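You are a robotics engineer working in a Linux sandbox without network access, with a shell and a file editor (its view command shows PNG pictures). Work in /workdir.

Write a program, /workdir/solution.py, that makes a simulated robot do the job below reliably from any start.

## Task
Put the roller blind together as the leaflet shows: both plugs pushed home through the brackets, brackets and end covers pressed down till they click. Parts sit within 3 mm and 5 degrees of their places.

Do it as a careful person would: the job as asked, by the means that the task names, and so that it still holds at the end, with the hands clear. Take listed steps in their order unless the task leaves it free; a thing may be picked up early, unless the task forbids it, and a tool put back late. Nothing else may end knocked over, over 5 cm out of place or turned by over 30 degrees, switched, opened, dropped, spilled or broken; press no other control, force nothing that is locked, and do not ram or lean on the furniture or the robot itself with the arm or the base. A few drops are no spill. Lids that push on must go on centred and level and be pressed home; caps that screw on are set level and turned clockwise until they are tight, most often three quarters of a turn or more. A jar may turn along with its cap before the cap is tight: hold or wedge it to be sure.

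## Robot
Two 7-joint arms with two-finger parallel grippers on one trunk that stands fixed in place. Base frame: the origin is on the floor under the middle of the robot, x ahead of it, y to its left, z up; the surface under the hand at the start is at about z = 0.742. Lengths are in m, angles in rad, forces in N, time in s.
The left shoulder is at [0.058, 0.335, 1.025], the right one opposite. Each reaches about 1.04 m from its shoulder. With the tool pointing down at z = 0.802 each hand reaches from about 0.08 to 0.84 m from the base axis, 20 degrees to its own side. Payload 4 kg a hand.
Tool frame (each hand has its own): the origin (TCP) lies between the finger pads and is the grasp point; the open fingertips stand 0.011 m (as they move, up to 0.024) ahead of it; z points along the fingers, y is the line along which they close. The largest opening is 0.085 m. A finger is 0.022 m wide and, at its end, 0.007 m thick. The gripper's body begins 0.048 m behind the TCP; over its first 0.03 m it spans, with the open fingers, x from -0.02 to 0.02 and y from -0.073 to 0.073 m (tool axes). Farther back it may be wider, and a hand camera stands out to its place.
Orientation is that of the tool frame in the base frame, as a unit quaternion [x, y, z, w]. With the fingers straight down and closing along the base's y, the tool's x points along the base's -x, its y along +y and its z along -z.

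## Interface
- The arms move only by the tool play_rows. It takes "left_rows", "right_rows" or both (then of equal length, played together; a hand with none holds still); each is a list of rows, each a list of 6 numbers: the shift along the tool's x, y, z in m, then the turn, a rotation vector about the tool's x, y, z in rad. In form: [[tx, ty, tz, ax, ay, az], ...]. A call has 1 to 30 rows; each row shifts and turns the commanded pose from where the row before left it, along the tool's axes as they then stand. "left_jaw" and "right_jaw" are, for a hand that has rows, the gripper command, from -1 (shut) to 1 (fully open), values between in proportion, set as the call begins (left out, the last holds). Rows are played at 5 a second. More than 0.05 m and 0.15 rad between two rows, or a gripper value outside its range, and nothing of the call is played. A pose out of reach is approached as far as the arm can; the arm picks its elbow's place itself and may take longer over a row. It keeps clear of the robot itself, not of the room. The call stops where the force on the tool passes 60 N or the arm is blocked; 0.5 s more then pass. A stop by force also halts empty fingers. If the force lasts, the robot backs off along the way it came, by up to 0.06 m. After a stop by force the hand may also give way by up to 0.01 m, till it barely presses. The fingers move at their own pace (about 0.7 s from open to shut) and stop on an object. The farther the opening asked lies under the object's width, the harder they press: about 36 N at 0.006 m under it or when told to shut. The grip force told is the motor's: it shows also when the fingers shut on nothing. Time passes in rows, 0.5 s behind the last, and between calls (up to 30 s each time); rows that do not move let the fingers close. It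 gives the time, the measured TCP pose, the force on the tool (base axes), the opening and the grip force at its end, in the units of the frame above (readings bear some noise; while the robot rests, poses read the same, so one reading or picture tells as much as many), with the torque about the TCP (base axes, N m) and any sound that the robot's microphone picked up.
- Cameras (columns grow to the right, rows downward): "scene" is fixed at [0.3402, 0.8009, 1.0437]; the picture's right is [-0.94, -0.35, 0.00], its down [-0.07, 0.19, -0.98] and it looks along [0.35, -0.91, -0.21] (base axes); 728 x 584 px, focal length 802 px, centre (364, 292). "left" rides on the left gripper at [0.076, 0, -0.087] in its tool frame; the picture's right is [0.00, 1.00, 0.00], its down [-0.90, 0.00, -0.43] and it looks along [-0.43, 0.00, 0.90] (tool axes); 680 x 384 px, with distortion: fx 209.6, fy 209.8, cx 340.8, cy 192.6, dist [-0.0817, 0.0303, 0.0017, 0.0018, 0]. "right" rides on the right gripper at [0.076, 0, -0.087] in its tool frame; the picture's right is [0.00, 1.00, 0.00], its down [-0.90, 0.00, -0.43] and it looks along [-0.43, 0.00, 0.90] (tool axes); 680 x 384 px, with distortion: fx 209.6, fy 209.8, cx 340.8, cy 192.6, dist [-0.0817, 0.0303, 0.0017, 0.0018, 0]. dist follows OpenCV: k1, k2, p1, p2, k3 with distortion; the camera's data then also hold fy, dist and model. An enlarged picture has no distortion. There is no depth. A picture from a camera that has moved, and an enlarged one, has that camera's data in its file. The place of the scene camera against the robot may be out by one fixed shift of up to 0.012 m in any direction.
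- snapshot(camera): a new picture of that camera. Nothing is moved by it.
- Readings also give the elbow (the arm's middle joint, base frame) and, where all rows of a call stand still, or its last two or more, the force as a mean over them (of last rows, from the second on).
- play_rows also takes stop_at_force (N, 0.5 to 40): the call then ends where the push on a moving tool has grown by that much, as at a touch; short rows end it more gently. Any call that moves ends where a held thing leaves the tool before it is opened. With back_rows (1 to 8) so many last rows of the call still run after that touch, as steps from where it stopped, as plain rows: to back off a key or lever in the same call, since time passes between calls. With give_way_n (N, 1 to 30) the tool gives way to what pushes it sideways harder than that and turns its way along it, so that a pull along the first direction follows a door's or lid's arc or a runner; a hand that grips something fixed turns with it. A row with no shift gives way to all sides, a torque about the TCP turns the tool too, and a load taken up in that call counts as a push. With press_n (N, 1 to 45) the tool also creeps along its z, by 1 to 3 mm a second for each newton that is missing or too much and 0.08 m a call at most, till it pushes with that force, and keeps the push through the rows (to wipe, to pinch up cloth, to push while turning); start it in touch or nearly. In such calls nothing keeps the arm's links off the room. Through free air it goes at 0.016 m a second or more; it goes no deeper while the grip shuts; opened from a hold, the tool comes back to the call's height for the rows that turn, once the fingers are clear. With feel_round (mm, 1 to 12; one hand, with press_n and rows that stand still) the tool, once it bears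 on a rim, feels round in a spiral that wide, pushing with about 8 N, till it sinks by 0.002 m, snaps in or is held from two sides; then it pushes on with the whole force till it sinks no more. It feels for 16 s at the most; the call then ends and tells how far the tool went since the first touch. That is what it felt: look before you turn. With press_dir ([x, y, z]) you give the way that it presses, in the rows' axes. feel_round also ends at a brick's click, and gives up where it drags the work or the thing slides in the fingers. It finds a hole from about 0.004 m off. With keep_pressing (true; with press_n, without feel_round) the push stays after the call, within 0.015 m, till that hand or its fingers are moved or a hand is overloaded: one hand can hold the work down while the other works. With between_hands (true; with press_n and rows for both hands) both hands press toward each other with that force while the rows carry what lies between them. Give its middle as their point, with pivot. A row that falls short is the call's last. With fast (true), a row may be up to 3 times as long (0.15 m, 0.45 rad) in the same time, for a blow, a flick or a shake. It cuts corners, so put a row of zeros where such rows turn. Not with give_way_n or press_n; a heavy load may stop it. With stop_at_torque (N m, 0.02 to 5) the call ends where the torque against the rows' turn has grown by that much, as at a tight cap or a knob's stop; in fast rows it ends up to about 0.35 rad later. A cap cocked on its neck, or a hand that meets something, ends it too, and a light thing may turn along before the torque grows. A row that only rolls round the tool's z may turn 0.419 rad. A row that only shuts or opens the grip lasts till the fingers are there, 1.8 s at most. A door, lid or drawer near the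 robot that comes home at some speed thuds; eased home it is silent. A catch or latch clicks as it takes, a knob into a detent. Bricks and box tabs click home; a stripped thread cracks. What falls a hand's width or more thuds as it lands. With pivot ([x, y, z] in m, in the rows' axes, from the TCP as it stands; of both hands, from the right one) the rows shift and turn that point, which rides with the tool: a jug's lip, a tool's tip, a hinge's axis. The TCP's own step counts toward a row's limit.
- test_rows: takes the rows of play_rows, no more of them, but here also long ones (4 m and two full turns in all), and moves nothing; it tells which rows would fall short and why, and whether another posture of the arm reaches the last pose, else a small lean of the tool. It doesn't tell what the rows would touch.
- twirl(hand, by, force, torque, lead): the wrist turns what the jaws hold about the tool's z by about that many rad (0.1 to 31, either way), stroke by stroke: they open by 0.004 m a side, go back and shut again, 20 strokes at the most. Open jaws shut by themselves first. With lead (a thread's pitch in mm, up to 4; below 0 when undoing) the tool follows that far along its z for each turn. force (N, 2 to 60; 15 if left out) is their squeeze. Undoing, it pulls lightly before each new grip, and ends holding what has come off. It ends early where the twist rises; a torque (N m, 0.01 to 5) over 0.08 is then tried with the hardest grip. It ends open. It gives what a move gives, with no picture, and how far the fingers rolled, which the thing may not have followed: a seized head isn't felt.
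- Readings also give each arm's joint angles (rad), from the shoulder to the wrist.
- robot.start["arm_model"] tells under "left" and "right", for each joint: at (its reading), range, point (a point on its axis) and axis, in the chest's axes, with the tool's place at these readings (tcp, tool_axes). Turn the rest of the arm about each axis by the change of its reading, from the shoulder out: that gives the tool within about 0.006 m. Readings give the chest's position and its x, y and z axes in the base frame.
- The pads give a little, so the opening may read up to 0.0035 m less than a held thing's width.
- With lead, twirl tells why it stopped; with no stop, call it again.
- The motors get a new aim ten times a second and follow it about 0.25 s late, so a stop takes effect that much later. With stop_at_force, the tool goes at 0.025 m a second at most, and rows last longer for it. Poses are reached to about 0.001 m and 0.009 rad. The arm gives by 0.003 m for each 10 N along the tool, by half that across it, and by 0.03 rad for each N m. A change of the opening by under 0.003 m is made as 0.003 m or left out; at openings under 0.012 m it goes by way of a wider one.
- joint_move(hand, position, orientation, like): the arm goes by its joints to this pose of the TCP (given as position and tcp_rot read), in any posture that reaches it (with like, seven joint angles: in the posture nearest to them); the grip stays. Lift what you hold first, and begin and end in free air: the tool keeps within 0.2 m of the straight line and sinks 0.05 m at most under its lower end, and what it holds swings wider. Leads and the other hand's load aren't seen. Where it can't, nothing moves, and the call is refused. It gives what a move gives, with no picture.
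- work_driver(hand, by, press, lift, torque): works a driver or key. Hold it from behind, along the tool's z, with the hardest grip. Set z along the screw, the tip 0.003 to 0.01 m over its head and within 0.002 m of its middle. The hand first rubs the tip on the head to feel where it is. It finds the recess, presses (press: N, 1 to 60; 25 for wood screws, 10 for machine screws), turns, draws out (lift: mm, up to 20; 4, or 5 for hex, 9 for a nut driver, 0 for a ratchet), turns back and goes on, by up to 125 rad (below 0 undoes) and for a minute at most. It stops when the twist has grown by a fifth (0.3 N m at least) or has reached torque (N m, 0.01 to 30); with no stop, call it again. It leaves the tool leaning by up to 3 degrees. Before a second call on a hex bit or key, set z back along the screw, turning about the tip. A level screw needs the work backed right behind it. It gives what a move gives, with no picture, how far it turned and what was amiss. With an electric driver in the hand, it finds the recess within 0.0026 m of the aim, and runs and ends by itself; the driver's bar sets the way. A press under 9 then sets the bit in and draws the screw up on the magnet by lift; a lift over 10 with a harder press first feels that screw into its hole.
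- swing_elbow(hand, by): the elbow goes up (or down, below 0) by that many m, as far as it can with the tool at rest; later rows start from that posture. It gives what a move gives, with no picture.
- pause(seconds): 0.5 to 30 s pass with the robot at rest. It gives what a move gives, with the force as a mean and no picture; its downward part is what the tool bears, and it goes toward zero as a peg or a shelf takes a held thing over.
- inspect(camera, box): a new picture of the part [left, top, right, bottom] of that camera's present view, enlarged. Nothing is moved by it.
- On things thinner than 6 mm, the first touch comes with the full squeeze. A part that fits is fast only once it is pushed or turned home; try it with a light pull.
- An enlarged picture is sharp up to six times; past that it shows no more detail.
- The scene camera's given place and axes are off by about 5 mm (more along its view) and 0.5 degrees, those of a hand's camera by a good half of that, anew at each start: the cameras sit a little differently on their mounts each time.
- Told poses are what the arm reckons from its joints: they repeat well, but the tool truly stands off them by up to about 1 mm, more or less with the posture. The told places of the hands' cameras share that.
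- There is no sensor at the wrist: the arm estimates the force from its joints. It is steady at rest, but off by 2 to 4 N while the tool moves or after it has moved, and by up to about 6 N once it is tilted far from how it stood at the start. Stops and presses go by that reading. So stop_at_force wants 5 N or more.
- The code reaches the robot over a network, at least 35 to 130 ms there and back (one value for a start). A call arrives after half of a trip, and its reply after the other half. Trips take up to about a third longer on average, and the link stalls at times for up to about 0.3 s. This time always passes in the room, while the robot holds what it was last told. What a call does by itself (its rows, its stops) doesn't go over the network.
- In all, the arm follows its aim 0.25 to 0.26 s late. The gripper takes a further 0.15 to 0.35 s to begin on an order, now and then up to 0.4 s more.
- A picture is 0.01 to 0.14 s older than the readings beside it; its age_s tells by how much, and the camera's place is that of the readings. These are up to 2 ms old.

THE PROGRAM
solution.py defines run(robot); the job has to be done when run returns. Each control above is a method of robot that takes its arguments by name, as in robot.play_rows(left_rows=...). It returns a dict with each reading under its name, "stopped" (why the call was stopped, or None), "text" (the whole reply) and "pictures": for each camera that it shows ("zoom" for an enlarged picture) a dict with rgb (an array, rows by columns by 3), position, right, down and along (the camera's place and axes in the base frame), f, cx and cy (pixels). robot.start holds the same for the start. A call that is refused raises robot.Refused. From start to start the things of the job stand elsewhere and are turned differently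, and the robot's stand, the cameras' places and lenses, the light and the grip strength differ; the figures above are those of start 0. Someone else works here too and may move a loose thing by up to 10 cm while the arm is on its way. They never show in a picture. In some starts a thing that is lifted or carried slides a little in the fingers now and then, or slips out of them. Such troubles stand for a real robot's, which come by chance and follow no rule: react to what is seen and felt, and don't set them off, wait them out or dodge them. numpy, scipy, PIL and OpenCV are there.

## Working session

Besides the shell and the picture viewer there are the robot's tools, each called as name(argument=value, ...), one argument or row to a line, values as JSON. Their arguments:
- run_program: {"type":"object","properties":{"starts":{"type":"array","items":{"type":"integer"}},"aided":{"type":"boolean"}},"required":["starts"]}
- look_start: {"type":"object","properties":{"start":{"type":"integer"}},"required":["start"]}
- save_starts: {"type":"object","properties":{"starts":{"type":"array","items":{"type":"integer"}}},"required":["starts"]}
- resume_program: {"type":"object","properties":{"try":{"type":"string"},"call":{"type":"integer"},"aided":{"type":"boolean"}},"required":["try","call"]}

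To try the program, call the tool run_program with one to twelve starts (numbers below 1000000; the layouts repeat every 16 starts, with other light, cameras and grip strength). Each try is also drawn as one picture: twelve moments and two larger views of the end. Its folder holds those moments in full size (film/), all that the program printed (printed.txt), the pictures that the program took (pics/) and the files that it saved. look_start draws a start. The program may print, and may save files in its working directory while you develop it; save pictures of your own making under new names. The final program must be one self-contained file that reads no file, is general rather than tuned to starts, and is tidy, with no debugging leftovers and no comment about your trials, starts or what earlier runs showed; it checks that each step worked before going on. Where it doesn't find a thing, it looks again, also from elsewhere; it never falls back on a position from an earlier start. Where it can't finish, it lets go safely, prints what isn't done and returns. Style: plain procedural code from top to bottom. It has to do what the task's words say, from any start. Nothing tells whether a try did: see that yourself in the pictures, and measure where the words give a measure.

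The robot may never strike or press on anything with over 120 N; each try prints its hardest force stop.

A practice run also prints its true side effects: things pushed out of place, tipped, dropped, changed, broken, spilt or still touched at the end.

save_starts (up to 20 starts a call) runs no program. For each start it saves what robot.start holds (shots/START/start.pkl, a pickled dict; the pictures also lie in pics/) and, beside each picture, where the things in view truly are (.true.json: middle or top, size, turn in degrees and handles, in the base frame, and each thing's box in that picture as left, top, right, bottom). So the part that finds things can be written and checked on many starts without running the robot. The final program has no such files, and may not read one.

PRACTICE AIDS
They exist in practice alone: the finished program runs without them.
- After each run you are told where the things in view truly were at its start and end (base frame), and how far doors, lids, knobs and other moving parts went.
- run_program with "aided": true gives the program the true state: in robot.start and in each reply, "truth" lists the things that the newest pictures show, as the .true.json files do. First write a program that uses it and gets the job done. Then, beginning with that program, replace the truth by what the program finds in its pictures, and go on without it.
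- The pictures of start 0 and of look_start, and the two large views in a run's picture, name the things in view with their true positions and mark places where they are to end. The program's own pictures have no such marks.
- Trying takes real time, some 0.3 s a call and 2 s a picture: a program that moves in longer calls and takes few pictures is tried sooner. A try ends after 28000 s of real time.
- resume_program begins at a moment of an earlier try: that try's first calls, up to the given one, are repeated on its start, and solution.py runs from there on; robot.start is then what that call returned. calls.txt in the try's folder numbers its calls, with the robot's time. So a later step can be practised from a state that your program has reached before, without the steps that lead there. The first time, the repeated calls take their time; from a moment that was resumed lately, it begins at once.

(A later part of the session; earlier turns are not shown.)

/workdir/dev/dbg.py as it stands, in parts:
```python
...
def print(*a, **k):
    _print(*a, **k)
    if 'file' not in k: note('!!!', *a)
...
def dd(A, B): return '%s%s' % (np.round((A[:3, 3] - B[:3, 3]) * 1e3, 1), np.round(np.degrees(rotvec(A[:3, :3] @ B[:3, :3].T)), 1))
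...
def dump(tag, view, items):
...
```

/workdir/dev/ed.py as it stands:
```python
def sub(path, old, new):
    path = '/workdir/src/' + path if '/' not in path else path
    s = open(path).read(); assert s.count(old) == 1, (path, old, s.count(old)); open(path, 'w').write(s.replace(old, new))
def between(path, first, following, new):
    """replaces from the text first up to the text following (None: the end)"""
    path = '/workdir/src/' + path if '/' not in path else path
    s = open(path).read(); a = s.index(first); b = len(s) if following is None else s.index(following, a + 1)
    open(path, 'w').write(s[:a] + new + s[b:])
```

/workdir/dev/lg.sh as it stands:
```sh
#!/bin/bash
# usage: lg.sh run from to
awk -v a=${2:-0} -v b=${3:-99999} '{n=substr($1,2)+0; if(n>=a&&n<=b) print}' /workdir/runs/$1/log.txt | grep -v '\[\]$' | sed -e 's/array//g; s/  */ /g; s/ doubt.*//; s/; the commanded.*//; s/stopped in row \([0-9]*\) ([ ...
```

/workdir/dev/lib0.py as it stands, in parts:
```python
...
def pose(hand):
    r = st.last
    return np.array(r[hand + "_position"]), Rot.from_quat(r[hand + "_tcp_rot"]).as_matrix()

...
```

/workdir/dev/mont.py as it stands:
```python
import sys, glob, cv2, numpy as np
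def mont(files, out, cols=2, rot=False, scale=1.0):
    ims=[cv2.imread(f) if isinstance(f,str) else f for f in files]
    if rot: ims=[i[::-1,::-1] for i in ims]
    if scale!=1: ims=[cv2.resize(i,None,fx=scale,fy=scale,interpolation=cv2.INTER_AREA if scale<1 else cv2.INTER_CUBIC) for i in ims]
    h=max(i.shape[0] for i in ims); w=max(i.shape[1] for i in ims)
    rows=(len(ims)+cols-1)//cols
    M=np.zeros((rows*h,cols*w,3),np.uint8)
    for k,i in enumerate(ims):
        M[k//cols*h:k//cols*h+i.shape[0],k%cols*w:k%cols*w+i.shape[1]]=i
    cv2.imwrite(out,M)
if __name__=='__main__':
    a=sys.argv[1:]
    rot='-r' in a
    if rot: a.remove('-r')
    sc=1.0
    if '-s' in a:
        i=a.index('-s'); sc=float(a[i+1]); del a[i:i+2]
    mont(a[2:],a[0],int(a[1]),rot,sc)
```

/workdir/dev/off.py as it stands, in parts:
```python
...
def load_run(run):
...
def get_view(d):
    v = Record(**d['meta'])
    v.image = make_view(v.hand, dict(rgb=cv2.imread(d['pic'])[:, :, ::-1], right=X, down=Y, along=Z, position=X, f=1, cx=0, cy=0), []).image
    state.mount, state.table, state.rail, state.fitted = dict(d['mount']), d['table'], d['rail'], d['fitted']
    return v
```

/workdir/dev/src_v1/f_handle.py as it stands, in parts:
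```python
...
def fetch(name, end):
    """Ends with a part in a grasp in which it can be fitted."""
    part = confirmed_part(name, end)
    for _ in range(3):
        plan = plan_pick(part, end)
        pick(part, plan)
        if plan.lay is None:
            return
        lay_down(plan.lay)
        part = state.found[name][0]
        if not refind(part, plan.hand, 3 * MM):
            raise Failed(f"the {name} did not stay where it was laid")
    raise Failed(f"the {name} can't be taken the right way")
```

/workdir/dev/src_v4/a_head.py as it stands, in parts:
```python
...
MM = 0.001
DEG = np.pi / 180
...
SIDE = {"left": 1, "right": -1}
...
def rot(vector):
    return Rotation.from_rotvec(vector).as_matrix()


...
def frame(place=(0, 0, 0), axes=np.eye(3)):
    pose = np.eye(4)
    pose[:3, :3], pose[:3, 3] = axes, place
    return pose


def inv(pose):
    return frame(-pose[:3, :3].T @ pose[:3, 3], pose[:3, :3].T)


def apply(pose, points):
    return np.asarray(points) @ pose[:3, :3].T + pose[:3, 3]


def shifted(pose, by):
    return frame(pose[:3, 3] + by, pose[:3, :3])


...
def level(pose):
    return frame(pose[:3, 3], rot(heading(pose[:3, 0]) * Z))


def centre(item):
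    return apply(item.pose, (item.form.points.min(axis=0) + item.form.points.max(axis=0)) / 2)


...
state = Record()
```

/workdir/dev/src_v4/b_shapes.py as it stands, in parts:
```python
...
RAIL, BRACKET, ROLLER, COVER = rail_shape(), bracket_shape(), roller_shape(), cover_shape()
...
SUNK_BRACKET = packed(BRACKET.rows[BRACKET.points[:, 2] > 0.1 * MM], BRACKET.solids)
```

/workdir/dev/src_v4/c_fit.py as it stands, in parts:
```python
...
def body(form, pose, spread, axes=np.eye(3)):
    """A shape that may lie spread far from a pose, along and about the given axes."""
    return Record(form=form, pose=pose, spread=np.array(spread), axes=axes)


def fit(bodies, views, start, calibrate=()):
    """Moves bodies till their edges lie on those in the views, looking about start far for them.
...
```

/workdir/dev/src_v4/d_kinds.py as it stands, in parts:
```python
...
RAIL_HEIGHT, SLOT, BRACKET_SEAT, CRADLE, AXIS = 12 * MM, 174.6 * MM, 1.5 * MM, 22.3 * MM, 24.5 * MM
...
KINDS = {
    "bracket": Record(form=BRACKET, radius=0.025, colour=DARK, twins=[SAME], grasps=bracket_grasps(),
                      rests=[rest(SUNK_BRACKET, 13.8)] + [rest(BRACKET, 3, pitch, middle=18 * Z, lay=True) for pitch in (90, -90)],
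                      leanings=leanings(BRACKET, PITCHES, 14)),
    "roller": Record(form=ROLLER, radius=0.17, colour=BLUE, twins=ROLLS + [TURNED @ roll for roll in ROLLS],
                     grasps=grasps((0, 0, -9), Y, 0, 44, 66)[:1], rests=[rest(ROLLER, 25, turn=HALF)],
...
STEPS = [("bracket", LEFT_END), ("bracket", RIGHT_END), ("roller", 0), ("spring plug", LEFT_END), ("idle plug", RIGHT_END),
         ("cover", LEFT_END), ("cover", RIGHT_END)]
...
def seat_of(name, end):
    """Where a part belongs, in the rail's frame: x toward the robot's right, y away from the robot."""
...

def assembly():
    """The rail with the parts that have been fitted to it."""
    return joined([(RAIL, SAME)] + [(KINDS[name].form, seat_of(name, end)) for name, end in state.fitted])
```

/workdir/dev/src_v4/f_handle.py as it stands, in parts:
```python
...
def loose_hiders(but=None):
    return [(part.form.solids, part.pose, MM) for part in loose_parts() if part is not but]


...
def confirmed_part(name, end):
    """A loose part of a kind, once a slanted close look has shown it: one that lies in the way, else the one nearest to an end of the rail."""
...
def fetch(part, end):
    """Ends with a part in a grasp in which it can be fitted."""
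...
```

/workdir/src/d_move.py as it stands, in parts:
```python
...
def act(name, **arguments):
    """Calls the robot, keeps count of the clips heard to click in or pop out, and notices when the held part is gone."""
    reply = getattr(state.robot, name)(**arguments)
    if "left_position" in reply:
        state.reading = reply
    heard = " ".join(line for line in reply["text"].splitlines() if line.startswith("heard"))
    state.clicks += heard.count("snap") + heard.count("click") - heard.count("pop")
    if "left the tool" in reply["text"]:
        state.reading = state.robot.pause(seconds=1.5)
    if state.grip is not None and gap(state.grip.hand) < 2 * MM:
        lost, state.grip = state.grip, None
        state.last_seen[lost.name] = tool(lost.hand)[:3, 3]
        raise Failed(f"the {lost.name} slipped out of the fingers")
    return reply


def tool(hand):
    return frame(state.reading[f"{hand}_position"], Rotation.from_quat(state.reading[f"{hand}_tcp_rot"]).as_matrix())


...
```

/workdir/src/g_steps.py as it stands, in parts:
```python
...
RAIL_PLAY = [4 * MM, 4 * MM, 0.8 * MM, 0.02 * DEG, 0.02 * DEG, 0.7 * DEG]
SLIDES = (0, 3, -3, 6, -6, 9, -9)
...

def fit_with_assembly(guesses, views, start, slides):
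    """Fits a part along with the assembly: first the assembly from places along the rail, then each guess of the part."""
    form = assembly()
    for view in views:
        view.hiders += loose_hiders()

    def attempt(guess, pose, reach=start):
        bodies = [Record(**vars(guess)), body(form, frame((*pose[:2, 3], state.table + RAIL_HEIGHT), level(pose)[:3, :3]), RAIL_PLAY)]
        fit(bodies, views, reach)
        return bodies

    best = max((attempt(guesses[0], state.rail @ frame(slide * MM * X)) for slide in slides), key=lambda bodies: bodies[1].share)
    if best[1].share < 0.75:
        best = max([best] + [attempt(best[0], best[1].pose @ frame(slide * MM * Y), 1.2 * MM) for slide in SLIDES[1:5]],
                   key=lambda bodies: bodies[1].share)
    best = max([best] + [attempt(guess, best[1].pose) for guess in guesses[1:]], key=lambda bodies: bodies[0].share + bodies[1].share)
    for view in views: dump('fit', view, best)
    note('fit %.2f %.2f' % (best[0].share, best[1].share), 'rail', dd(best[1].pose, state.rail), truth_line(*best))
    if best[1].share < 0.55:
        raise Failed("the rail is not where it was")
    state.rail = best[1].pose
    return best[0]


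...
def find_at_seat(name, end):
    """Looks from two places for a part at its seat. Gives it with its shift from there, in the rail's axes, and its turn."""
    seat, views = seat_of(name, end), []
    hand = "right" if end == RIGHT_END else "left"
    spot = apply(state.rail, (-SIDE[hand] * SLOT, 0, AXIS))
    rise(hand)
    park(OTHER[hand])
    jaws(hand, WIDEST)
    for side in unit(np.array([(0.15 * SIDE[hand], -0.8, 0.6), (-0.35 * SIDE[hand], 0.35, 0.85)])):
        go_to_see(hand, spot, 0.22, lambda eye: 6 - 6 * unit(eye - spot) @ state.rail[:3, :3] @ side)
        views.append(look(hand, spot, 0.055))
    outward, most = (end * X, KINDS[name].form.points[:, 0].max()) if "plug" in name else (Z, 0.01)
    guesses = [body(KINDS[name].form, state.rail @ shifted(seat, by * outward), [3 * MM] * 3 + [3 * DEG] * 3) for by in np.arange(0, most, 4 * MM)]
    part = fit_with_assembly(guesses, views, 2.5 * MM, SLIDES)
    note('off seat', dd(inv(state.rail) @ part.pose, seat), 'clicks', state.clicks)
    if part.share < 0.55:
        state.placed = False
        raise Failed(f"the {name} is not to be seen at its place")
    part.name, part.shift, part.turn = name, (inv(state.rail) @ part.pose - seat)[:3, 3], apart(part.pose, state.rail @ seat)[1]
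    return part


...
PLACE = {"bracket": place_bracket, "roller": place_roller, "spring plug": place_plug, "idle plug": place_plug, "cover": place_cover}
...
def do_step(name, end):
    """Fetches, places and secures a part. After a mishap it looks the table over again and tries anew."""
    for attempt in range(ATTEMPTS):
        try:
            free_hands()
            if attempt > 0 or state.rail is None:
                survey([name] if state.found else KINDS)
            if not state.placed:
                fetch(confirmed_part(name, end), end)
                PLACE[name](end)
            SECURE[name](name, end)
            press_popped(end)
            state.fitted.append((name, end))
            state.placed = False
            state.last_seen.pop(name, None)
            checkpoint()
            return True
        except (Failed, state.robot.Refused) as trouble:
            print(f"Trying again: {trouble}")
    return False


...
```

```bash
cd /workdir; ls keep/030_start7 | head -30; python3 dev/mont.py /tmp/m.jpg 2 keep/030_start7/dbg_*c083* keep/030_start7/dbg_*c099* keep/030_start7/dbg_*c105*; cat dev/off.py; cat src/c_fit.py
```

```text
calls.txt
dbg_001_c042_refind.jpg
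dbg_002_c047_refind.jpg
dbg_003_c059_fit.jpg
dbg_004_c059_fit.jpg
dbg_005_c066_fit.jpg
dbg_006_c066_fit.jpg
dbg_007_c083_fit.jpg
dbg_008_c083_fit.jpg
dbg_009_c099_refind.jpg
dbg_010_c105_refind.jpg
dbg_011_c127_refind.jpg
dbg_012_c135_refind.jpg
dbg_013_c141_examine.jpg
dbg_014_c141_examine.jpg
dbg_015_c141_examine.jpg
dbg_016_c146_refind.jpg
dbg_017_c157_fit.jpg
dbg_018_c157_fit.jpg
dbg_019_c182_refind.jpg
dbg_020_c188_examine.jpg
dbg_021_c188_examine.jpg
dbg_022_c188_examine.jpg
dbg_023_c193_refind.jpg
dbg_024_c204_fit.jpg
dbg_025_c204_fit.jpg
dbg_026_c229_refind.jpg
dbg_027_c234_refind.jpg
dbg_028_c256_refind.jpg
dbg_029_c260_refind.jpg
exec(open('/workdir/dev/vis.py').read())
import os, time
_src = open('/workdir/dev/dbg.py').read()
exec(_src[_src.index('def show'):_src.index('def told')].replace("cv2.imwrite('dbg_%03d_c%03d_%s.jpg' % (_n[0], _n[1], tag.replace(' ', '_')), im)", "return im"))
_n = [0, 0]
def note(*a): print(*a)
def true_off(*a): return ''
def load_run(run):
    out = {}; f = open('/workdir/runs/%s/looks.pkl' % run, 'rb')
    while True:
        try: d = pickle.load(f)
        except EOFError: break
        out[d['call']] = d
    pics = sorted(glob.glob('/workdir/runs/%s/pics/*_zoom.png' % run), key=lambda p: int(os.path.basename(p).split('_')[0]))
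    for d, p in zip(out.values(), pics[-len(out):]): d['pic'] = p
    state.lens = {d['meta']['hand']: dict(rgb=np.float32([d['level']])) for d in out.values()}
    return out
def get_view(d):
    v = Record(**d['meta'])
    v.image = make_view(v.hand, dict(rgb=cv2.imread(d['pic'])[:, :, ::-1], right=X, down=Y, along=Z, position=X, f=1, cx=0, cy=0), []).image
    state.mount, state.table, state.rail, state.fitted = dict(d['mount']), d['table'], d['rail'], d['fitted']
    return v

# ---------------------------------------------------------------- fitting shapes to pictures

def make_view(hand, picture, hiders):
    """An enlarged picture as brightness and two colour contrasts, with its camera."""
    level = np.float32(state.lens[hand]["rgb"].mean())
    logs = np.log(cv2.GaussianBlur(picture["rgb"].astype(np.float32), (0, 0), 0.8 if level > 30 else 1.2) * 95 / level + 12)
    red, green, blue = np.moveaxis(logs, 2, 0)
    image = np.dstack([logs.mean(axis=2), 3 * (blue - (red + green) / 2), 2 * (red - green)])
    axes = Rotation.from_matrix(np.array([picture["right"], picture["down"], picture["along"]]).T).as_matrix()
    return Record(hand=hand, image=image, told=frame(picture["position"], axes), f=picture["f"],
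                  centre=np.array([picture["cx"], picture["cy"]]) - PIXEL_MIDDLE, shift=np.eye(4), hiders=hiders)


def camera_of(view):
    return view.told @ state.mount[view.hand] @ view.shift


def pixels(view, points):
    """Where points given in the camera's axes lie in the picture."""
    return points[..., :2] / np.maximum(points[..., 2:], 1e-3) * view.f + view.centre


def sample(image, where):
    flat = where.reshape(-1, 2).astype(np.float32)
    grid = np.pad(flat, ((0, -len(flat) % 512), (0, 0))).reshape(-1, 512, 2)
    values = cv2.remap(image, grid, None, cv2.INTER_LINEAR, borderMode=cv2.BORDER_REPLICATE)
    return values.reshape(-1, *image.shape[2:])[:len(flat)].reshape(*where.shape[:-1], *image.shape[2:])


def in_picture(view, where, margin):
    return np.all((where > margin) & (where < np.array(view.image.shape[1::-1]) - 1 - margin), axis=-1)


def hidden(points, eye, solids, margin):
    """Which points lie behind one of the solids, these grown by margin."""
    covered = np.zeros(len(points), bool)
    for normals, offsets in solids:
        room = offsets + margin - points @ normals.T
        rate = (eye - points) @ normals.T
        crossing = room / np.where(np.abs(rate) < 1e-12, 1e-12, rate)
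        enter = np.where(rate < 0, crossing, 0).max(axis=1)
        leave = np.where(rate >= 0, crossing, 1).min(axis=1)
        covered |= np.maximum(enter, 0) < np.minimum(leave, 1)
    return covered


def outline(form, pose, view, hiders=None):
    """The edge points of a shape that face the camera, with their outward normals in the picture.

    With hiders (solids, their pose, a margin), only those in the picture and not behind these.
    """
    camera = camera_of(view)
    to_camera = inv(camera) @ pose
    eye = inv(to_camera)[:3, 3]
    sight = unit(eye - form.points)
    first, second = np.sum(sight * form.first, axis=1), np.sum(sight * form.second, axis=1)
    rim = first * second < 0
    seen = apply(to_camera, form.points)
    keep = (rim | form.sharp & (np.minimum(first, second) > 0) | (first == second) & (first > 0.1)) & (seen[:, 2] > 0.03)
    index = np.flatnonzero(keep & (in_picture(view, pixels(view, seen), 4) | (hiders is None)))
    index = index[~hidden(form.points[index], eye, form.solids, -0.15 * MM)]
    for solids, place, margin in hiders or []:
        index = index[~hidden(apply(inv(place) @ pose, form.points[index]), apply(inv(place), camera[:3, 3]), solids, margin)]
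    across = np.cross(sight[index], form.tangents[index])
    lengths = form.lengths[index] * np.linalg.norm(across, axis=1)
    across *= np.where(np.sum(across * (form.first + form.second)[index], axis=1) < 0, -1, 1)[:, None]
    normals = unit((across @ to_camera[:3, :3].T)[:, :2])
    return Record(index=index, seen=seen[index], where=pixels(view, seen[index]), normals=normals,
                  lengths=lengths, rim=rim[index])


def find_edges(item, view, tolerance, others):
    """Looks across each edge of a body for the edge in the picture, about tolerance far."""
    edge = outline(item.form, item.pose, view, view.hiders + [(other.form.solids, other.pose, 0.3 * MM) for other in others])
    if len(edge.index) < 5:
        return None
    scale = view.f / np.median(edge.seen[:, 2])
    spread = max(tolerance * scale, 1.0)
    steps = np.arange(-int(2 * spread + 3), int(2 * spread + 3) + 1)
    along = edge.normals[:, ::-1] * [1, -1] * max(0.35 * MM * scale, 0.7)
    where = edge.where[:, None] + steps[None, :, None] * edge.normals[:, None]
    profile = sum(sample(view.image, where + k * along[:, None]) for k in (-1, 0, 1)) / 3
    slope = np.linalg.norm(np.gradient(ndimage.gaussian_filter1d(profile, 0.6 + 0.06 * spread, axis=1), axis=1), axis=2)
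    slope *= in_picture(view, where, 1)
    left, middle, right = slope[:, :-2], slope[:, 1:-1], slope[:, 2:]
    merit = (middle >= left) * (middle > right) * middle ** 2 / (middle + 0.08) ** 1.5 * np.exp(-0.5 * (steps[1:-1] / spread) ** 2)
    rows, best = np.arange(len(merit)), merit.argmax(axis=1)
    left, middle, right = left[rows, best], middle[rows, best], right[rows, best]
    offset = steps[1:-1][best] + np.clip(0.5 * (right - left) / np.maximum(2 * middle - left - right, 1e-6), -1, 1)
    target = edge.where + offset[:, None] * edge.normals
    edge.planes = unit(np.c_[edge.normals, -np.sum(edge.normals * (target - view.centre), axis=1) / view.f])
    edge.strength = (merit.max(axis=1) > 0) * middle ** 2 / (middle ** 2 + 0.025 ** 2)
    edge.noise = np.hypot(0.15 * MM, 0.5 / scale)
    edge.miss = np.abs(offset) / scale
    return edge


def body(form, pose, spread, axes=np.eye(3)):
    """A shape that may lie spread far from a pose, along and about the given axes."""
    return Record(form=form, pose=pose, spread=np.array(spread), axes=axes)


def fit(bodies, views, start, calibrate=()):
    """Moves bodies till their edges lie on those in the views, looking about start far for them.

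    The first view sets the frame, the others may shift a little against it. The cameras of the
    hands in calibrate get their mounts corrected too. Each body is given the length of its
    edges in view and the share of it that was found.
    """
    blocks = [(item.pose, np.kron(np.eye(2), item.axes), item.spread) for item in bodies]
    for view in views:
        view.shift = np.eye(4)
        slack = 1e-3 if view is views[0] else 1 if view.hand == views[0].hand else 3
        blocks.append((np.eye(4), np.eye(6), slack * np.repeat([0.5 * MM, 0.06 * DEG], 3)))
    blocks += [(np.eye(4), np.eye(6), np.repeat([3 * MM, 0.4 * DEG], 3)) for _ in calibrate]
    prior = linalg.block_diag(*[basis @ np.diag(spread ** -2) @ basis.T for _, basis, spread in blocks])
    tolerances = [start * 0.6 ** k for k in range(12) if start * 0.6 ** k > 0.35 * MM] + [0.35 * MM] * 2
    for tolerance in tolerances:
        found = [(i, j, edge) for i, item in enumerate(bodies) for j, view in enumerate(views)
                 if (edge := find_edges(item, view, tolerance, [other for other in bodies if other is not item]))]
        for _ in range(3):
            poses = [item.pose for item in bodies] + [view.shift for view in views] + [state.mount[hand] for hand in calibrate]
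            errors = [np.r_[now[:3, 3] - then[:3, 3], rotvec(now[:3, :3] @ then[:3, :3].T)] for now, (then, _, _) in zip(poses, blocks)]
            normal, pull = prior.copy(), prior @ np.concatenate(errors)
            for i, j, edge in found:
                camera, pose = camera_of(views[j]), bodies[i].pose
                arms = bodies[i].form.points[edge.index] @ pose[:3, :3].T
                seen = apply(inv(camera), arms + pose[:3, 3])
                miss = np.sum(seen * edge.planes, axis=1)
                planes = edge.planes @ camera[:3, :3].T
                rates = np.zeros((len(miss), len(blocks), 6))
                rates[:, i] = np.c_[planes, np.cross(arms, planes)]
                rates[:, len(bodies) + j] = -np.c_[edge.planes, np.cross(seen, edge.planes)]
                if views[j].hand in calibrate:
                    rates[:, calibrate.index(views[j].hand) - len(calibrate)] = rates[:, len(bodies) + j]
                rates = rates.reshape(len(miss), -1)
                weights = edge.strength * edge.lengths / (8 * MM) / edge.noise ** 2
                weights /= (1 + (miss / max(0.8 * tolerance, 1.5 * edge.noise)) ** 2) ** 2
                normal += rates.T @ (rates * weights[:, None])
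                pull += rates.T @ (weights * miss)
            steps = -np.linalg.solve(normal, pull).reshape(-1, 6)
            poses = [frame(pose[:3, 3] + step[:3], rot(step[3:]) @ pose[:3, :3]) for pose, step in zip(poses, steps)]
            for item in bodies:
                item.pose = poses.pop(0)
            for view in views:
                view.shift = poses.pop(0)
            state.mount.update(zip(calibrate, poses))
    for i, item in enumerate(bodies):
        edges = [edge for k, _, edge in found if k == i]
        matched = sum(np.sum(edge.lengths * edge.strength * np.exp(-0.5 * (edge.miss / (2 * edge.noise)) ** 2)) for edge in edges)
        item.length = sum(edge.lengths.sum() for edge in edges)
        item.share = matched / max(item.length, 0.03)
        item.doubt = np.sqrt(np.diag(np.linalg.inv(normal)))[6 * i:6 * i + 6]
    return bodies[0]
```

View /tmp/m.jpg

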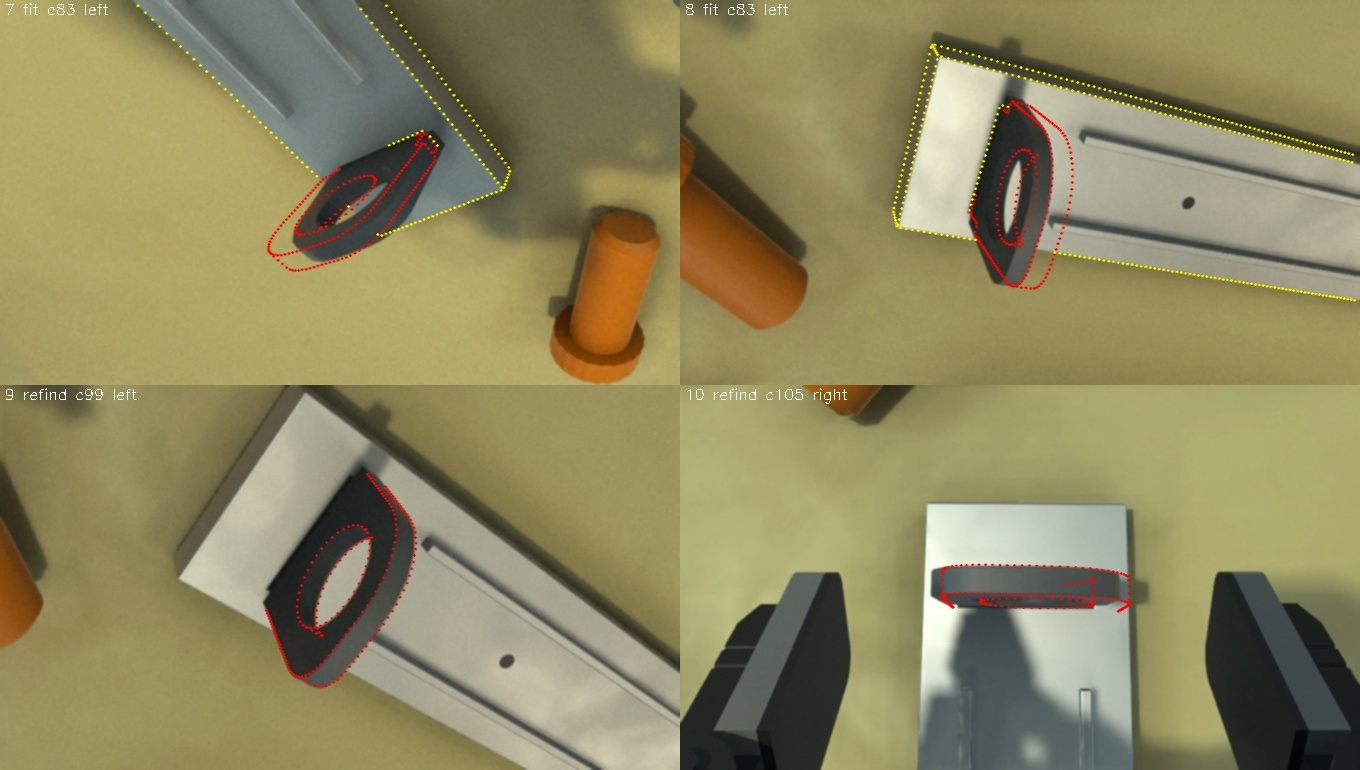

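```bash
cd /workdir; cat dev/vis.py; ls runs/030_start7/pics | wc -l; ls keep/030_start7/pics | wc -l; cat src/b_shapes.py
```

```text
import sys, pickle, glob, json
sys.path.insert(0, '/workdir/dev')
from mont import mont
for f in sorted(glob.glob('/workdir/src/[a-y]_*.py')): exec(compile(open(f).read(), f, 'exec'))
if 'state' not in globals():
    state = Record(); PIXEL_MIDDLE = 0.5
state.mount = {h: np.eye(4) for h in HANDS}
np.set_printoptions(suppress=True, precision=2, linewidth=170)
def to_bgr(view):
    l, b, r = np.moveaxis(view.image, 2, 0); b = b / 3; r = r / 2
    m = l - b / 3
    return np.clip(np.exp(np.dstack([m + b, m - r / 2, m + r / 2])) - 12, 0, 255).astype(np.uint8)
def draw(view, items, gain=1.0):
    im = np.clip(to_bgr(view) * gain, 0, 255).astype(np.uint8).copy()
    for form, pose in items:
        e = outline(form, pose, view)
        for w, rim in zip(e.where, e.rim):
            cv2.circle(im, (int(w[0] * 16), int(w[1] * 16)), 16, (0, 0, 255) if rim else (0, 255, 255), -1, cv2.LINE_AA, 4)
    return im
def show(T): return '%s %s' % (np.round(T[:3, 3] * 1e3, 2), np.round(Rotation.from_matrix(T[:3, :3]).as_euler('ZYX', degrees=True), 2))
def fit_dims(maker, dims, groups, spread, fixed={}, iters=5, tol=0.6 * MM, mounts=False):
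    """groups: list of [pose, views]; the dims are shared"""
    names = list(dims); d = np.array([dims[k] for k in names], float)
    for it in range(iters):
        form = maker(**dict(zip(names, d)), **fixed)
        for g in groups: g[0] = fit(form, g[0], g[1], spread, start=tol, calibrate=mounts).pose
        dP = []
        for k in range(len(d)):
            e = d.copy(); e[k] += 1e-4
            dP.append((maker(**dict(zip(names, e)), **fixed).points - form.points) / 1e-4)
        n = len(d) + 6 * len(groups)
        H = np.diag(np.r_[np.full(len(d), 1 / 2.0 ** 2), np.tile(1 / np.square(spread), len(groups))]); b = np.zeros(n)
        for gi, (pose, views) in enumerate(groups):
            for v in views:
                e = find_edges(form, pose, v, tol)
                if e is None: continue
                cam = camera_of(v); arms = form.points[e.index] @ pose[:3, :3].T
                miss = np.sum(apply(inv(cam), arms + pose[:3, 3]) * e.planes, 1); pl = e.planes @ cam[:3, :3].T
                J = np.zeros((len(miss), n))
                for k in range(len(d)): J[:, k] = np.sum(dP[k][e.index] @ pose[:3, :3].T * pl, 1)
                J[:, len(d) + 6 * gi:len(d) + 6 * gi + 6] = np.c_[pl, np.cross(arms, pl)]
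                w = e.strength * e.lengths / (8 * MM) / e.noise ** 2 / (1 + (miss / tol) ** 2) ** 2
                H += J.T @ (J * w[:, None]); b += J.T @ (w * miss)
        d -= np.linalg.solve(H, b)[:len(d)]
    sd = np.sqrt(np.diag(np.linalg.inv(H)))
    print(' '.join('%s=%.2f(%.2f)' % (k, v, s) for k, v, s in zip(names, d, sd)))
    return maker(**dict(zip(names, d)), **fixed)
292
292

# ---------------------------------------------------------------- shapes of the parts

def loft(rings, caps=(True, True)):
    """Edges of the skin over polygons that follow each other along x.

    An edge is (start, end, normal of one face, normal of the other). Polygons that run
    counter-clockwise in y and z make a body, clockwise ones a hole.
    """
    rings = np.array(rings, float)
    ahead = np.roll(rings, -1, axis=1)
    faces = unit(np.cross(ahead[:-1] - rings[:-1], rings[1:] - rings[:-1]))
    edges = []
    for j in range(rings.shape[1]):
        sides = [-X, *faces[:, j], X]
        for i in range(len(rings)):
            if (i > 0 or caps[0]) and (i < len(rings) - 1 or caps[1]):
                edges.append((rings[i, j], ahead[i, j], sides[i], sides[i + 1]))
            if i > 0:
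                edges.append((rings[i - 1, j], rings[i, j], faces[i - 1, j - 1], faces[i - 1, j]))
    return edges


def prism(outline, start, end, caps=(True, True)):
    return loft([[(x, *corner) for corner in outline] for x in (start, end)], caps)


def circle(radius, height=0.0):
    angles = np.arange(40) * np.pi / 20
    return np.c_[radius * np.cos(angles), height + radius * np.sin(angles)]


def lathe(profile, caps=(True, True)):
    return loft([[(x, *corner) for corner in circle(radius)] for x, radius in profile], caps)


def block(low, high):
    return prism([(low[1], low[2]), (high[1], low[2]), (high[1], high[2]), (low[1], high[2])], low[0], high[0])


def brick(low, high):
    """A convex solid: the normals and the offsets of its faces."""
    return np.r_[np.eye(3), -np.eye(3)], np.r_[high, np.negative(low)]


def drum(start, end, radius):
    normals = np.c_[np.zeros(20), circle(1.0)[::2]]
    return np.r_[normals, [X, -X]], np.r_[np.full(20, 0.987 * radius), end, -start]


def shape(edges, solids, spacing=2.0):
    """Points along the edges, and the solids that may hide them. Takes mm, gives m."""
    rows = []
    for start, end, first, second in edges:
        length = np.linalg.norm(end - start)
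        count = max(1, round(length / spacing + 0.01))
        rows += [np.r_[start + (end - start) * (k + 0.5) / count, (end - start) / length, first, second, length / count]
                 for k in range(count)]
    return packed(np.array(rows) * ([MM] * 3 + [1] * 9 + [MM]), [(normals, offsets * MM) for normals, offsets in solids])


def packed(rows, solids):
    return Record(rows=rows, points=rows[:, :3], tangents=rows[:, 3:6], first=rows[:, 6:9], second=rows[:, 9:12],
                  lengths=rows[:, 12], sharp=np.sum(rows[:, 6:9] * rows[:, 9:12], axis=1) < 0.8, solids=solids)


def joined(pieces):
    """One shape out of shapes at poses."""
    rows = [np.c_[apply(pose, form.points), form.rows[:, 3:12] @ np.kron(np.eye(3), pose[:3, :3].T), form.lengths] for form, pose in pieces]
    return packed(np.vstack(rows), [(normals @ pose[:3, :3].T, offsets + normals @ pose[:3, :3].T @ pose[:3, 3])
                                    for form, pose in pieces for normals, offsets in form.solids])


def rail_shape(length=200.0, width=28.0, height=12.0, slot=174.6, slot_x=3.5, slot_y=18.5):
    """Origin in the middle of the top face, x along the rail."""
    edges = block((-length, -width, -height), (length, width, 0))
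    for x in (-slot, slot):
        corners = np.array([(x - slot_x, -slot_y, 0), (x + slot_x, -slot_y, 0), (x + slot_x, slot_y, 0), (x - slot_x, slot_y, 0)])
        edges += [(corners[k - 1], corners[k], Z, Z) for k in range(4)]
    return shape(edges, [brick((-length, -width, -height), (length, width, 0))])


def bracket_shape(thick=3.0, width=21.7, height=44.7, wide=20.0, narrow=10.9, hole=13.5, axis=23.0, tab=18.0, depth=8.0):
    """Origin in the middle between its shoulders, x through the hole, y toward the widely rounded corner."""
    halves = [[(tab, -depth), (tab, 0), (width, 0)] + [(width - r + r * np.cos(a), height - r + r * np.sin(a))
                                                       for a in np.linspace(0, np.pi / 2, 7)] for r in (wide, narrow)]
    edges = prism(halves[0] + [(-y, z) for y, z in halves[1][::-1]], -thick, thick) + prism(circle(hole, axis)[::-1], -thick, thick)
    solids = [brick((-thick, -tab, -depth), (thick, tab, axis - hole)), brick((-thick, hole, 0), (thick, width, height - wide)),
              brick((-thick, -width, 0), (thick, -hole, height - narrow)), brick((-thick, -hole, axis + hole), (thick, 5, height - 1))]
    return shape(edges, solids, 1.5)


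def plug_shape(length, shaft=12.9, head=19.55, thick=12.0, lead=3.0, tip=9.8):
    """Origin in the middle of the head's inner face, x toward the tip."""
    edges = lathe([(-thick, head - 0.8), (0.8 - thick, head), (0, head)])
    edges += lathe([(0, shaft), (length - lead, shaft), (length, tip)], (False, True))
    return shape(edges, [drum(0.8 - thick, 0, head), drum(0, length - lead, shaft)], 1.5)


def roller_shape(length=170.8, cloth=160.0, radius=22.0, tube=14.8):
    """Origin in the middle, x along the tube."""
    edges = lathe([(-cloth, radius), (cloth, radius)])
    edges += lathe([(-length, tube), (-cloth, tube)]) + lathe([(cloth, tube), (length, tube)])
    return shape(edges, [drum(-cloth, cloth, radius), drum(-length, length, tube)], 2.5)


def cover_shape(thick=11.9, width=25.55, height=25.5, gap=16.0, roof=15.45, wall=2.5, lip=2.5):
    """Origin in the middle, x along the rail, z toward the closed end."""
    half = [(gap, roof), (gap, -height), (width, -height), (width, height)]
    face = half + [(-y, z) for y, z in half[::-1]]
    edges = [edge for edge in prism(face, -thick, thick) if edge[0][0] == edge[1][0] or abs(edge[0][1]) > gap + 1]
    solids = [brick((-thick, -width, height - wall), (thick, width, height))]
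    for side in (-1, 1):
        span = sorted((side * (width - wall), side * width))
        solids.append(brick((-thick, span[0], -height), (thick, span[1], height)))
        x = sorted((side * (thick - lip), side * thick))
        solids += [brick((x[0], -width, roof), (x[1], width, height)), brick((x[0], gap, -height), (x[1], width, height)),
                   brick((x[0], -width, -height), (x[1], -gap, height))]
    return shape(edges, solids, 1.5)


def fingertip(opening):
    """How far the fingertips stand ahead of the TCP."""
    return 0.011 + 0.0533 * (np.sqrt(1 - ((opening / 2 - 0.0052) / 0.057) ** 2) - 0.756)


@functools.cache
def hand_boxes(opening):
    """Boxes (lowest and highest corner, in the tool's axes) that hold the fingers, the gripper, the camera and the wrist."""
    tip, half = fingertip(opening) / MM, opening / 2 / MM
    knuckle = max(half + 30, 62)
    finger = [((-11, half, tip - 38), (11, half + 7.5, tip)), ((-7.5, half + 7, tip - 46), (7.5, half + 13, tip - 12)),
              ((-19.5, half - 1, tip - 60), (19.5, half + 13, tip - 45)), ((-14, half + 10, tip - 62), (14, half + 31, tip - 47)),
              ((-20, max(half - 15, 1), -50), (20, knuckle, tip - 60)), ((-20, 0, -80), (20, knuckle, -48))]
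    mirrored = [((low[0], -high[1], low[2]), (high[0], -low[1], high[2])) for low, high in finger]
    bulk = [((-40, -45, -160), (40, 45, -80)), ((-48, -48, -330), (48, 48, -160)), ((-64, -22, -130), (-30, 22, -80)),
            ((40, -48, -185), (80, 48, -145)), ((45, -22, -125), (102, 22, -74))]
    return np.array(finger + mirrored + bulk) * MM


RAIL, BRACKET, ROLLER, COVER = rail_shape(), bracket_shape(), roller_shape(), cover_shape()
SPRING_PLUG, IDLE_PLUG = plug_shape(55.0), plug_shape(28.0)
RAIL_TOP = np.array([(x, y, z) for x in range(-150, 151, 6) for y, z in ((-14, 4), (0, 0), (14, 4))]) * MM
SUNK_BRACKET = packed(BRACKET.rows[BRACKET.points[:, 2] > 0.1 * MM], BRACKET.solids)
```

```bash
cd /workdir; cat > /tmp/e.py <<'E'
exec(open('/workdir/dev/ed.py').read())
between('g_steps.py', 'def fit_with_assembly', "    for view in views: dump('fit'", '''def fit_with_assembly(guesses, views, start, slides, seated=False):
    """Fits a part along with the assembly: first the assembly from places about where it was, then each guess of the part.
    The guesses of a seated part go along with the assembly."""
    form = assembly()
    for view in views:
        view.hiders += loose_hiders()

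    def attempt(guess, pose, reach=start):
        rail = frame((*pose[:2, 3], state.table + RAIL_HEIGHT), level(pose)[:3, :3])
        bodies = [body(guess.form, rail @ inv(state.rail) @ guess.pose if seated else guess.pose, guess.spread, guess.axes),
                  body(form, rail, RAIL_PLAY)]
        fit(bodies, views, reach)
        return bodies

    best = max((attempt(guesses[0], state.rail @ frame(slide * MM * X)) for slide in slides), key=lambda bodies: bodies[1].share)
    if best[1].share < 0.75:
        best = max([best] + [attempt(guesses[0] if seated else best[0], best[1].pose @ frame(slide * MM * Y), 1.2 * MM)
                             for slide in SLIDES[1:5]], key=lambda bodies: bodies[1].share)
    best = max([best] + [attempt(guess, best[1].pose) for guess in guesses], key=lambda bodies: bodies[0].share + bodies[1].share)
''')
sub('g_steps.py', "    part = fit_with_assembly(guesses, views, 2.5 * MM, SLIDES)", "    part = fit_with_assembly(guesses, views, 2.5 * MM, SLIDES, seated=True)")
sub('g_steps.py', '''(-0.35 * SIDE[hand], 0.35, 0.85)])):''', '''(-0.35 * SIDE[hand], 0.35, 0.85)])) @ rot(0.3 * np.sin(2 * state.surveys - 2) * Z):''')
sub('d_kinds.py', '''def assembly():''', '''def way_out(name, end):
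    """The direction in which a part leaves its seat, in the rail's axes, and how far the seat still guides it."""
    return (end * X, KINDS[name].form.points[:, 0].max()) if "plug" in name else (Z, 0.01)


def in_its_seat(place):
    """Whether the part of the present step, with its middle at a place, is in its seat or partly so."""
    name, end = STEPS[len(state.fitted)]
    outward, most = way_out(name, end)
    off = apply(inv(state.rail), place) - centre(Record(form=KINDS[name].form, pose=seat_of(name, end)))
    return np.linalg.norm(off - np.clip(off @ outward, 0, most) * outward) < 4 * MM


def assembly():''')
sub('g_steps.py', '''    outward, most = (end * X, KINDS[name].form.points[:, 0].max()) if "plug" in name else (Z, 0.01)
''', '''    outward, most = way_out(name, end)
''')
sub('d_move.py', '''        state.last_seen[lost.name] = tool(lost.hand)[:3, 3]
''', '''        state.last_seen[lost.name] = centre(Record(form=lost.form, pose=tool(lost.hand) @ lost.held))
        state.placed = in_its_seat(state.last_seen[lost.name])
''')
sub('g_steps.py', '''                fetch(confirmed_part(name, end), end)
                PLACE[name](end)
''', '''                part = confirmed_part(name, end)
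                state.placed = in_its_seat(centre(part))
            if not state.placed:
                fetch(part, end)
                PLACE[name](end)
''')
E
python3 /tmp/e.py; cat > /tmp/t.py <<'E'
exec(open('/workdir/dev/off.py').read())
def truth_line(*a): return ''
R = load_run('030_start7'); print([k for k in R if 76<k<110])
state.found={}; state.placed=True; state.grip=None
ks=[k for k in R if 76<k<=83]
views=[get_view(R[k]) for k in ks]
seat=seat_of('bracket',-1)
guesses = [body(BRACKET, state.rail @ shifted(seat, by * Z), [3 * MM] * 3 + [3 * DEG] * 3) for by in np.arange(0, .01, 4 * MM)]
p=fit_with_assembly(guesses, views, 2.5*MM, SLIDES, True); print(dd(inv(state.rail)@p.pose, seat))
v=get_view(R[105])
loose = [10 * MM, 10 * MM, 0.6 * MM, DEG, DEG, 15 * DEG]
ims=[]
for reach in (0.5,1,2,6):
    s=fit([body(SUNK_BRACKET,p.pose,loose)],[v],reach*MM); print(reach, s.share, dd(s.pose,p.pose)); ims.append(dump('r',v,[s]))
cv2.imwrite('/tmp/m.jpg', np.vstack([np.hstack(ims[:2]),np.hstack(ims[2:])]))
E
python3 /tmp/t.py
```

```text
[81, 83, 87, 88, 91, 92, 95, 96, 99, 105]
fit 0.76 0.92 rail [-0.9  3.5 -0.1][-0.   0.  -0.2] 
[-0.   0.1 -0.3][ 0.5 -0.1  0.7]
0.5 0.2273151828831682 [-0.2  0.2  0.1][ 0.2 -0.2  0.3]
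1 0.22648414115835033 [-0.3  0.2  0.1][ 0.2 -0.1  0.3]
2 0.6034633649872568 [-0.4 -2.2 -0. ][ 0.7 -0.2 -0.6]
6 0.65717265637891 [ 3.4 -4.2 -0.1][-1.4  0.2 -1.8]
```

```bash
cd /workdir; for s in 0 1 2 4 5 6 7 14; do echo "== $s"; W=120 dev/lg.sh 030_start$s | grep -E "calibrated"; W=200 dev/lg.sh 030_start$s | grep -E "refind (spring|idle|cover)" | sed -e 's/.*refind //; s/ 0\.[0-9]* .*true/ /; s/ plug//' | tr '\n' ';' | cut -c1-420; echo; done
```

```text
== 0
[29 74s] calibrated left 5 0.93 [647. 34.9 753.6] [-90.1 0. 0. ] [ 0.2 1.6 -1.6] [-0. 0.1 0.1]
[45 112s] calibrated right 5 0.93 [645.9 35.9 753.4] [-90.4 -0. 0. ] [ 1.2 2.5 -3.2] [ 0.2 -0.1 0.2]
spring left [ 0.6 -0.7 -0.8];spring left [ 0.7 -1.5 -1. ];idle right [ 0.9 -0.7 2.4];idle right [-0.3 -0.3 0.7];cover right [ 0.1 -0.2 -0.2];cover right [-0.3 0.2 -1.3];cover right [ 0.1 -0.5 -0.4];cover right [ 0.1 -0.3 -1.5];cover right [ 0.1 0.7 -0.8];cover left [-0. -1.3 -0.9];cover right [ 0.7 2.7 -1.6];cover right [-0.1 0.9 -1.3];cover right [-1.1 -0.6 -1.6];cover right [-0.1 -0.3 -1.6];

== 1
[25 68s] calibrated left 5 0.91 [539.5 135.1 759.7] [-95.8 0. 0. ] [-0. 1.2 0.4] [-0.2 -0.1 0.3]
[41 121s] calibrated right 5 0.93 [540.2 135.6 759.9] [-96.1 0. 0. ] [3. 4. 0.4] [0.1 0.1 0.2]
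spring left [ 0.3 -0.6 -2.1];spring left [-0.5 -0.4 -2.2];idle right [-0.5 0.8 1.5];idle right [-0.7 0.5 1.1];cover right [-0.6 -0.7 0.9];cover left [-0.4 -0.8 0.1];cover left [-0.3 -0.4 -0.2];cover left [-0.1 -0.6 -0.4];cover right [-0.6 0.8 -0.1];cover right [-1. -0.1 -0.4];

== 2
[28 70s] calibrated left 5 0.9 [519.2 52.5 751.2] [-91.1 -0. -0. ] [2.2 1.4 1.8] [-0.1 -0.2 0.1]
[44 124s] calibrated right 5 0.94 [519.9 53.2 750.3] [-91.7 -0. 0. ] [ 4.5 1.8 -4.3] [ 0.3 -0.1 0.2]
spring left [-0.5 -0.1 -0.9];spring left [-0.8 -1.3 -0.7];idle right [ 1.3 -0.1 2.3];idle right [ 1. -1.3 1.2];cover right [ 1.5 -0.5 0.4];cover left [-0.6 -0.5 0.3];cover left [-0.4 0.1 0. ];cover left [-0.3 -0.1 -0.2];cover right [ 0.8 -0.2 -0.3];cover right [ 0.2 -0.1 -0.5];

== 4
[29 73s] calibrated left 5 0.92 [528.5 100.4 745.3] [-89.6 0. 0. ] [ 1.4 -1.6 -0. ] [-0.1 -0.1 0.5]
[45 125s] calibrated right 5 0.88 [527.3 101.6 750.6] [-89.8 -0. 0. ] [ 2.2 1.1 -4.4] [0.2 0.1 0.3]
spring left [-0.3 -0.2 -0.4];spring left [-0.7 0.3 -0.6];idle right [0.4 2.3 6.4];idle right [ 2.6 -0.9 5.1];cover right [ 2.1 -4.5 4.8];cover right [-0.8 -0.7 4.8];cover right [0.2 0.2 3.8];cover left [-0.1 0. 1.4];cover right [ 0.8 -4.1 4.2];cover right [ 0.7 -0.4 4.6];cover right [-1.1 1.5 3.9];cover right [-1.1 -3.8 2.9];

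== 5
[29 75s] calibrated left 5 0.92 [547.8 99.7 754.6] [-102.9 -0. 0. ] [-4.7 -3.2 -3. ] [-0.2 -0.2 0. ]
[46 128s] calibrated right 5 0.89 [546.4 100.2 755.8] [-103.2 -0. 0. ] [ 1.7 -2. -0.9] [ 0.4 -0.1 0.1]
spring left [ 0.7 -0.5 -0.4];spring left [ 0.5 0.3 -0.5];spring left [ 0.3 0.3 -1.1];spring left [ 0.2 0.6 -1. ];spring left [-0.2 -0.2 -0.6];spring left [ 0. 0.3 -0.6];idle right [-0.5 -1.9 3.3];idle right [-0.2 -0.2 2.4];idle right [-1.4 -0.7 2.6];idle right [-0.4 0.2 2.1];cover right [ 0.2 -0.9 0.7];cover left [0.6 0.1 0.5];cover right [ 0.6 -1.3 1.4];cover left [ 0.6 -1.1 0.5];cover left [-0.1 -1. -0.1];cover rig

== 6
[31 76s] calibrated left 5 0.95 [601.5 32.2 746.8] [-100.5 0. -0. ] [-0.3 -1.2 -0.2] [0. 0.2 0.1]
[47 114s] calibrated right 5 0.89 [601.9 32.5 747.2] [-100.3 0. 0. ] [-0.1 4.9 0.7] [0.3 0.1 0.3]
spring left [-0.1 -0.1 0.7];spring left [-0.6 -0.3 0.4];idle right [ 0.6 -1. 2.6];idle right [0.1 0.2 1.9];cover right [-0.7 -3.3 2. ];cover right [ 0.2 -0.5 0.7];cover right [-0.1 -1.1 2.5];cover left [0. 0.1 0.4];cover left [0.1 0.1 0.3];cover right [ 0.1 -0.5 -0. ];cover right [-0.2 0.3 2.8];cover left [0. 0.2 0.4];cover left [0.2 0.6 0.3];cover right [ 0.4 0.6 -0.1];cover right [-0.4 -0.1 -0.1];cover right [-0.3 

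== 7
[23 71s] calibrated left 5 0.91 [570.2 102.1 758.2] [-94.8 0. -0. ] [ 0.6 -2. 3.8] [0.2 0.1 0.5]
[39 126s] calibrated right 5 0.92 [570.6 101.8 758.9] [-94.9 0. 0. ] [-1. 2.2 3. ] [ 0. -0.2 0.3]
spring left [-0.9 -0. -0.1];spring left [-1.6 -0.7 -0.6];idle right [ 1.7 -0.2 4.4];idle right [ 1.4 -0.8 3.3];cover right [ 0.4 -0.8 2.4];cover right [ 0. -2.1 1.9];cover right [-1.1 -0.4 2.1];cover left [-2.4 0.8 0.4];cover right [-0.2 -2.4 2.7];cover left [-1.3 0.6 1.1];cover left [-0.7 0.6 1.4];cover right [ 0.7 -2.2 0.4];

== 14
[28 71s] calibrated left 5 0.93 [594.8 144.6 749.7] [-91.9 0. 0. ] [-2. -0.6 2.1] [-0.3 0.1 0.3]
[44 126s] calibrated right 5 0.95 [593.4 144.7 749.4] [-91.8 0. 0. ] [1.7 1.5 3.8] [ 0. -0. 0.5]
spring left [-0.5 0.3 1.2];spring left [-0.5 -0.9 0.9];idle right [-0.4 0.1 2.3];idle right [-0.9 0.7 1.5];cover right [-0.7 -0.3 1. ];cover left [-0.1 -0.7 1.4];cover left [ 5.4 -9.5 0.9];cover left [ 4.9 -9.3 1.2];cover right [-0.8 -0.2 0.8];cover left [0.3 0.5 1. ];cover left [0.4 0.7 1. ];cover right [-0.8 0.1 1. ];cover right [-2.3 -0.8 0.5];cover left [-0.4 -0.5 0.4];cover right [-1.7 0.7 0.9];cover right [-1.7
```

```bash
cd /workdir; cat > solution.py <<'E'
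import numpy as np, pickle
def run(robot):
    out = {}
    for hand in ("left", "right"):
        r = robot.inspect(camera=hand, box=[230, 190, 450, 314])
        out[hand] = dict(pic=r["pictures"]["zoom"], pos=robot.start[hand + "_position"], rot=robot.start[hand + "_tcp_rot"], gap=robot.start[hand + "_finger_gap"], level=robot.start["pictures"][hand]["rgb"].mean())
    pickle.dump(out, open("f.pkl", "wb"))
E
```

```text
(no output)
```

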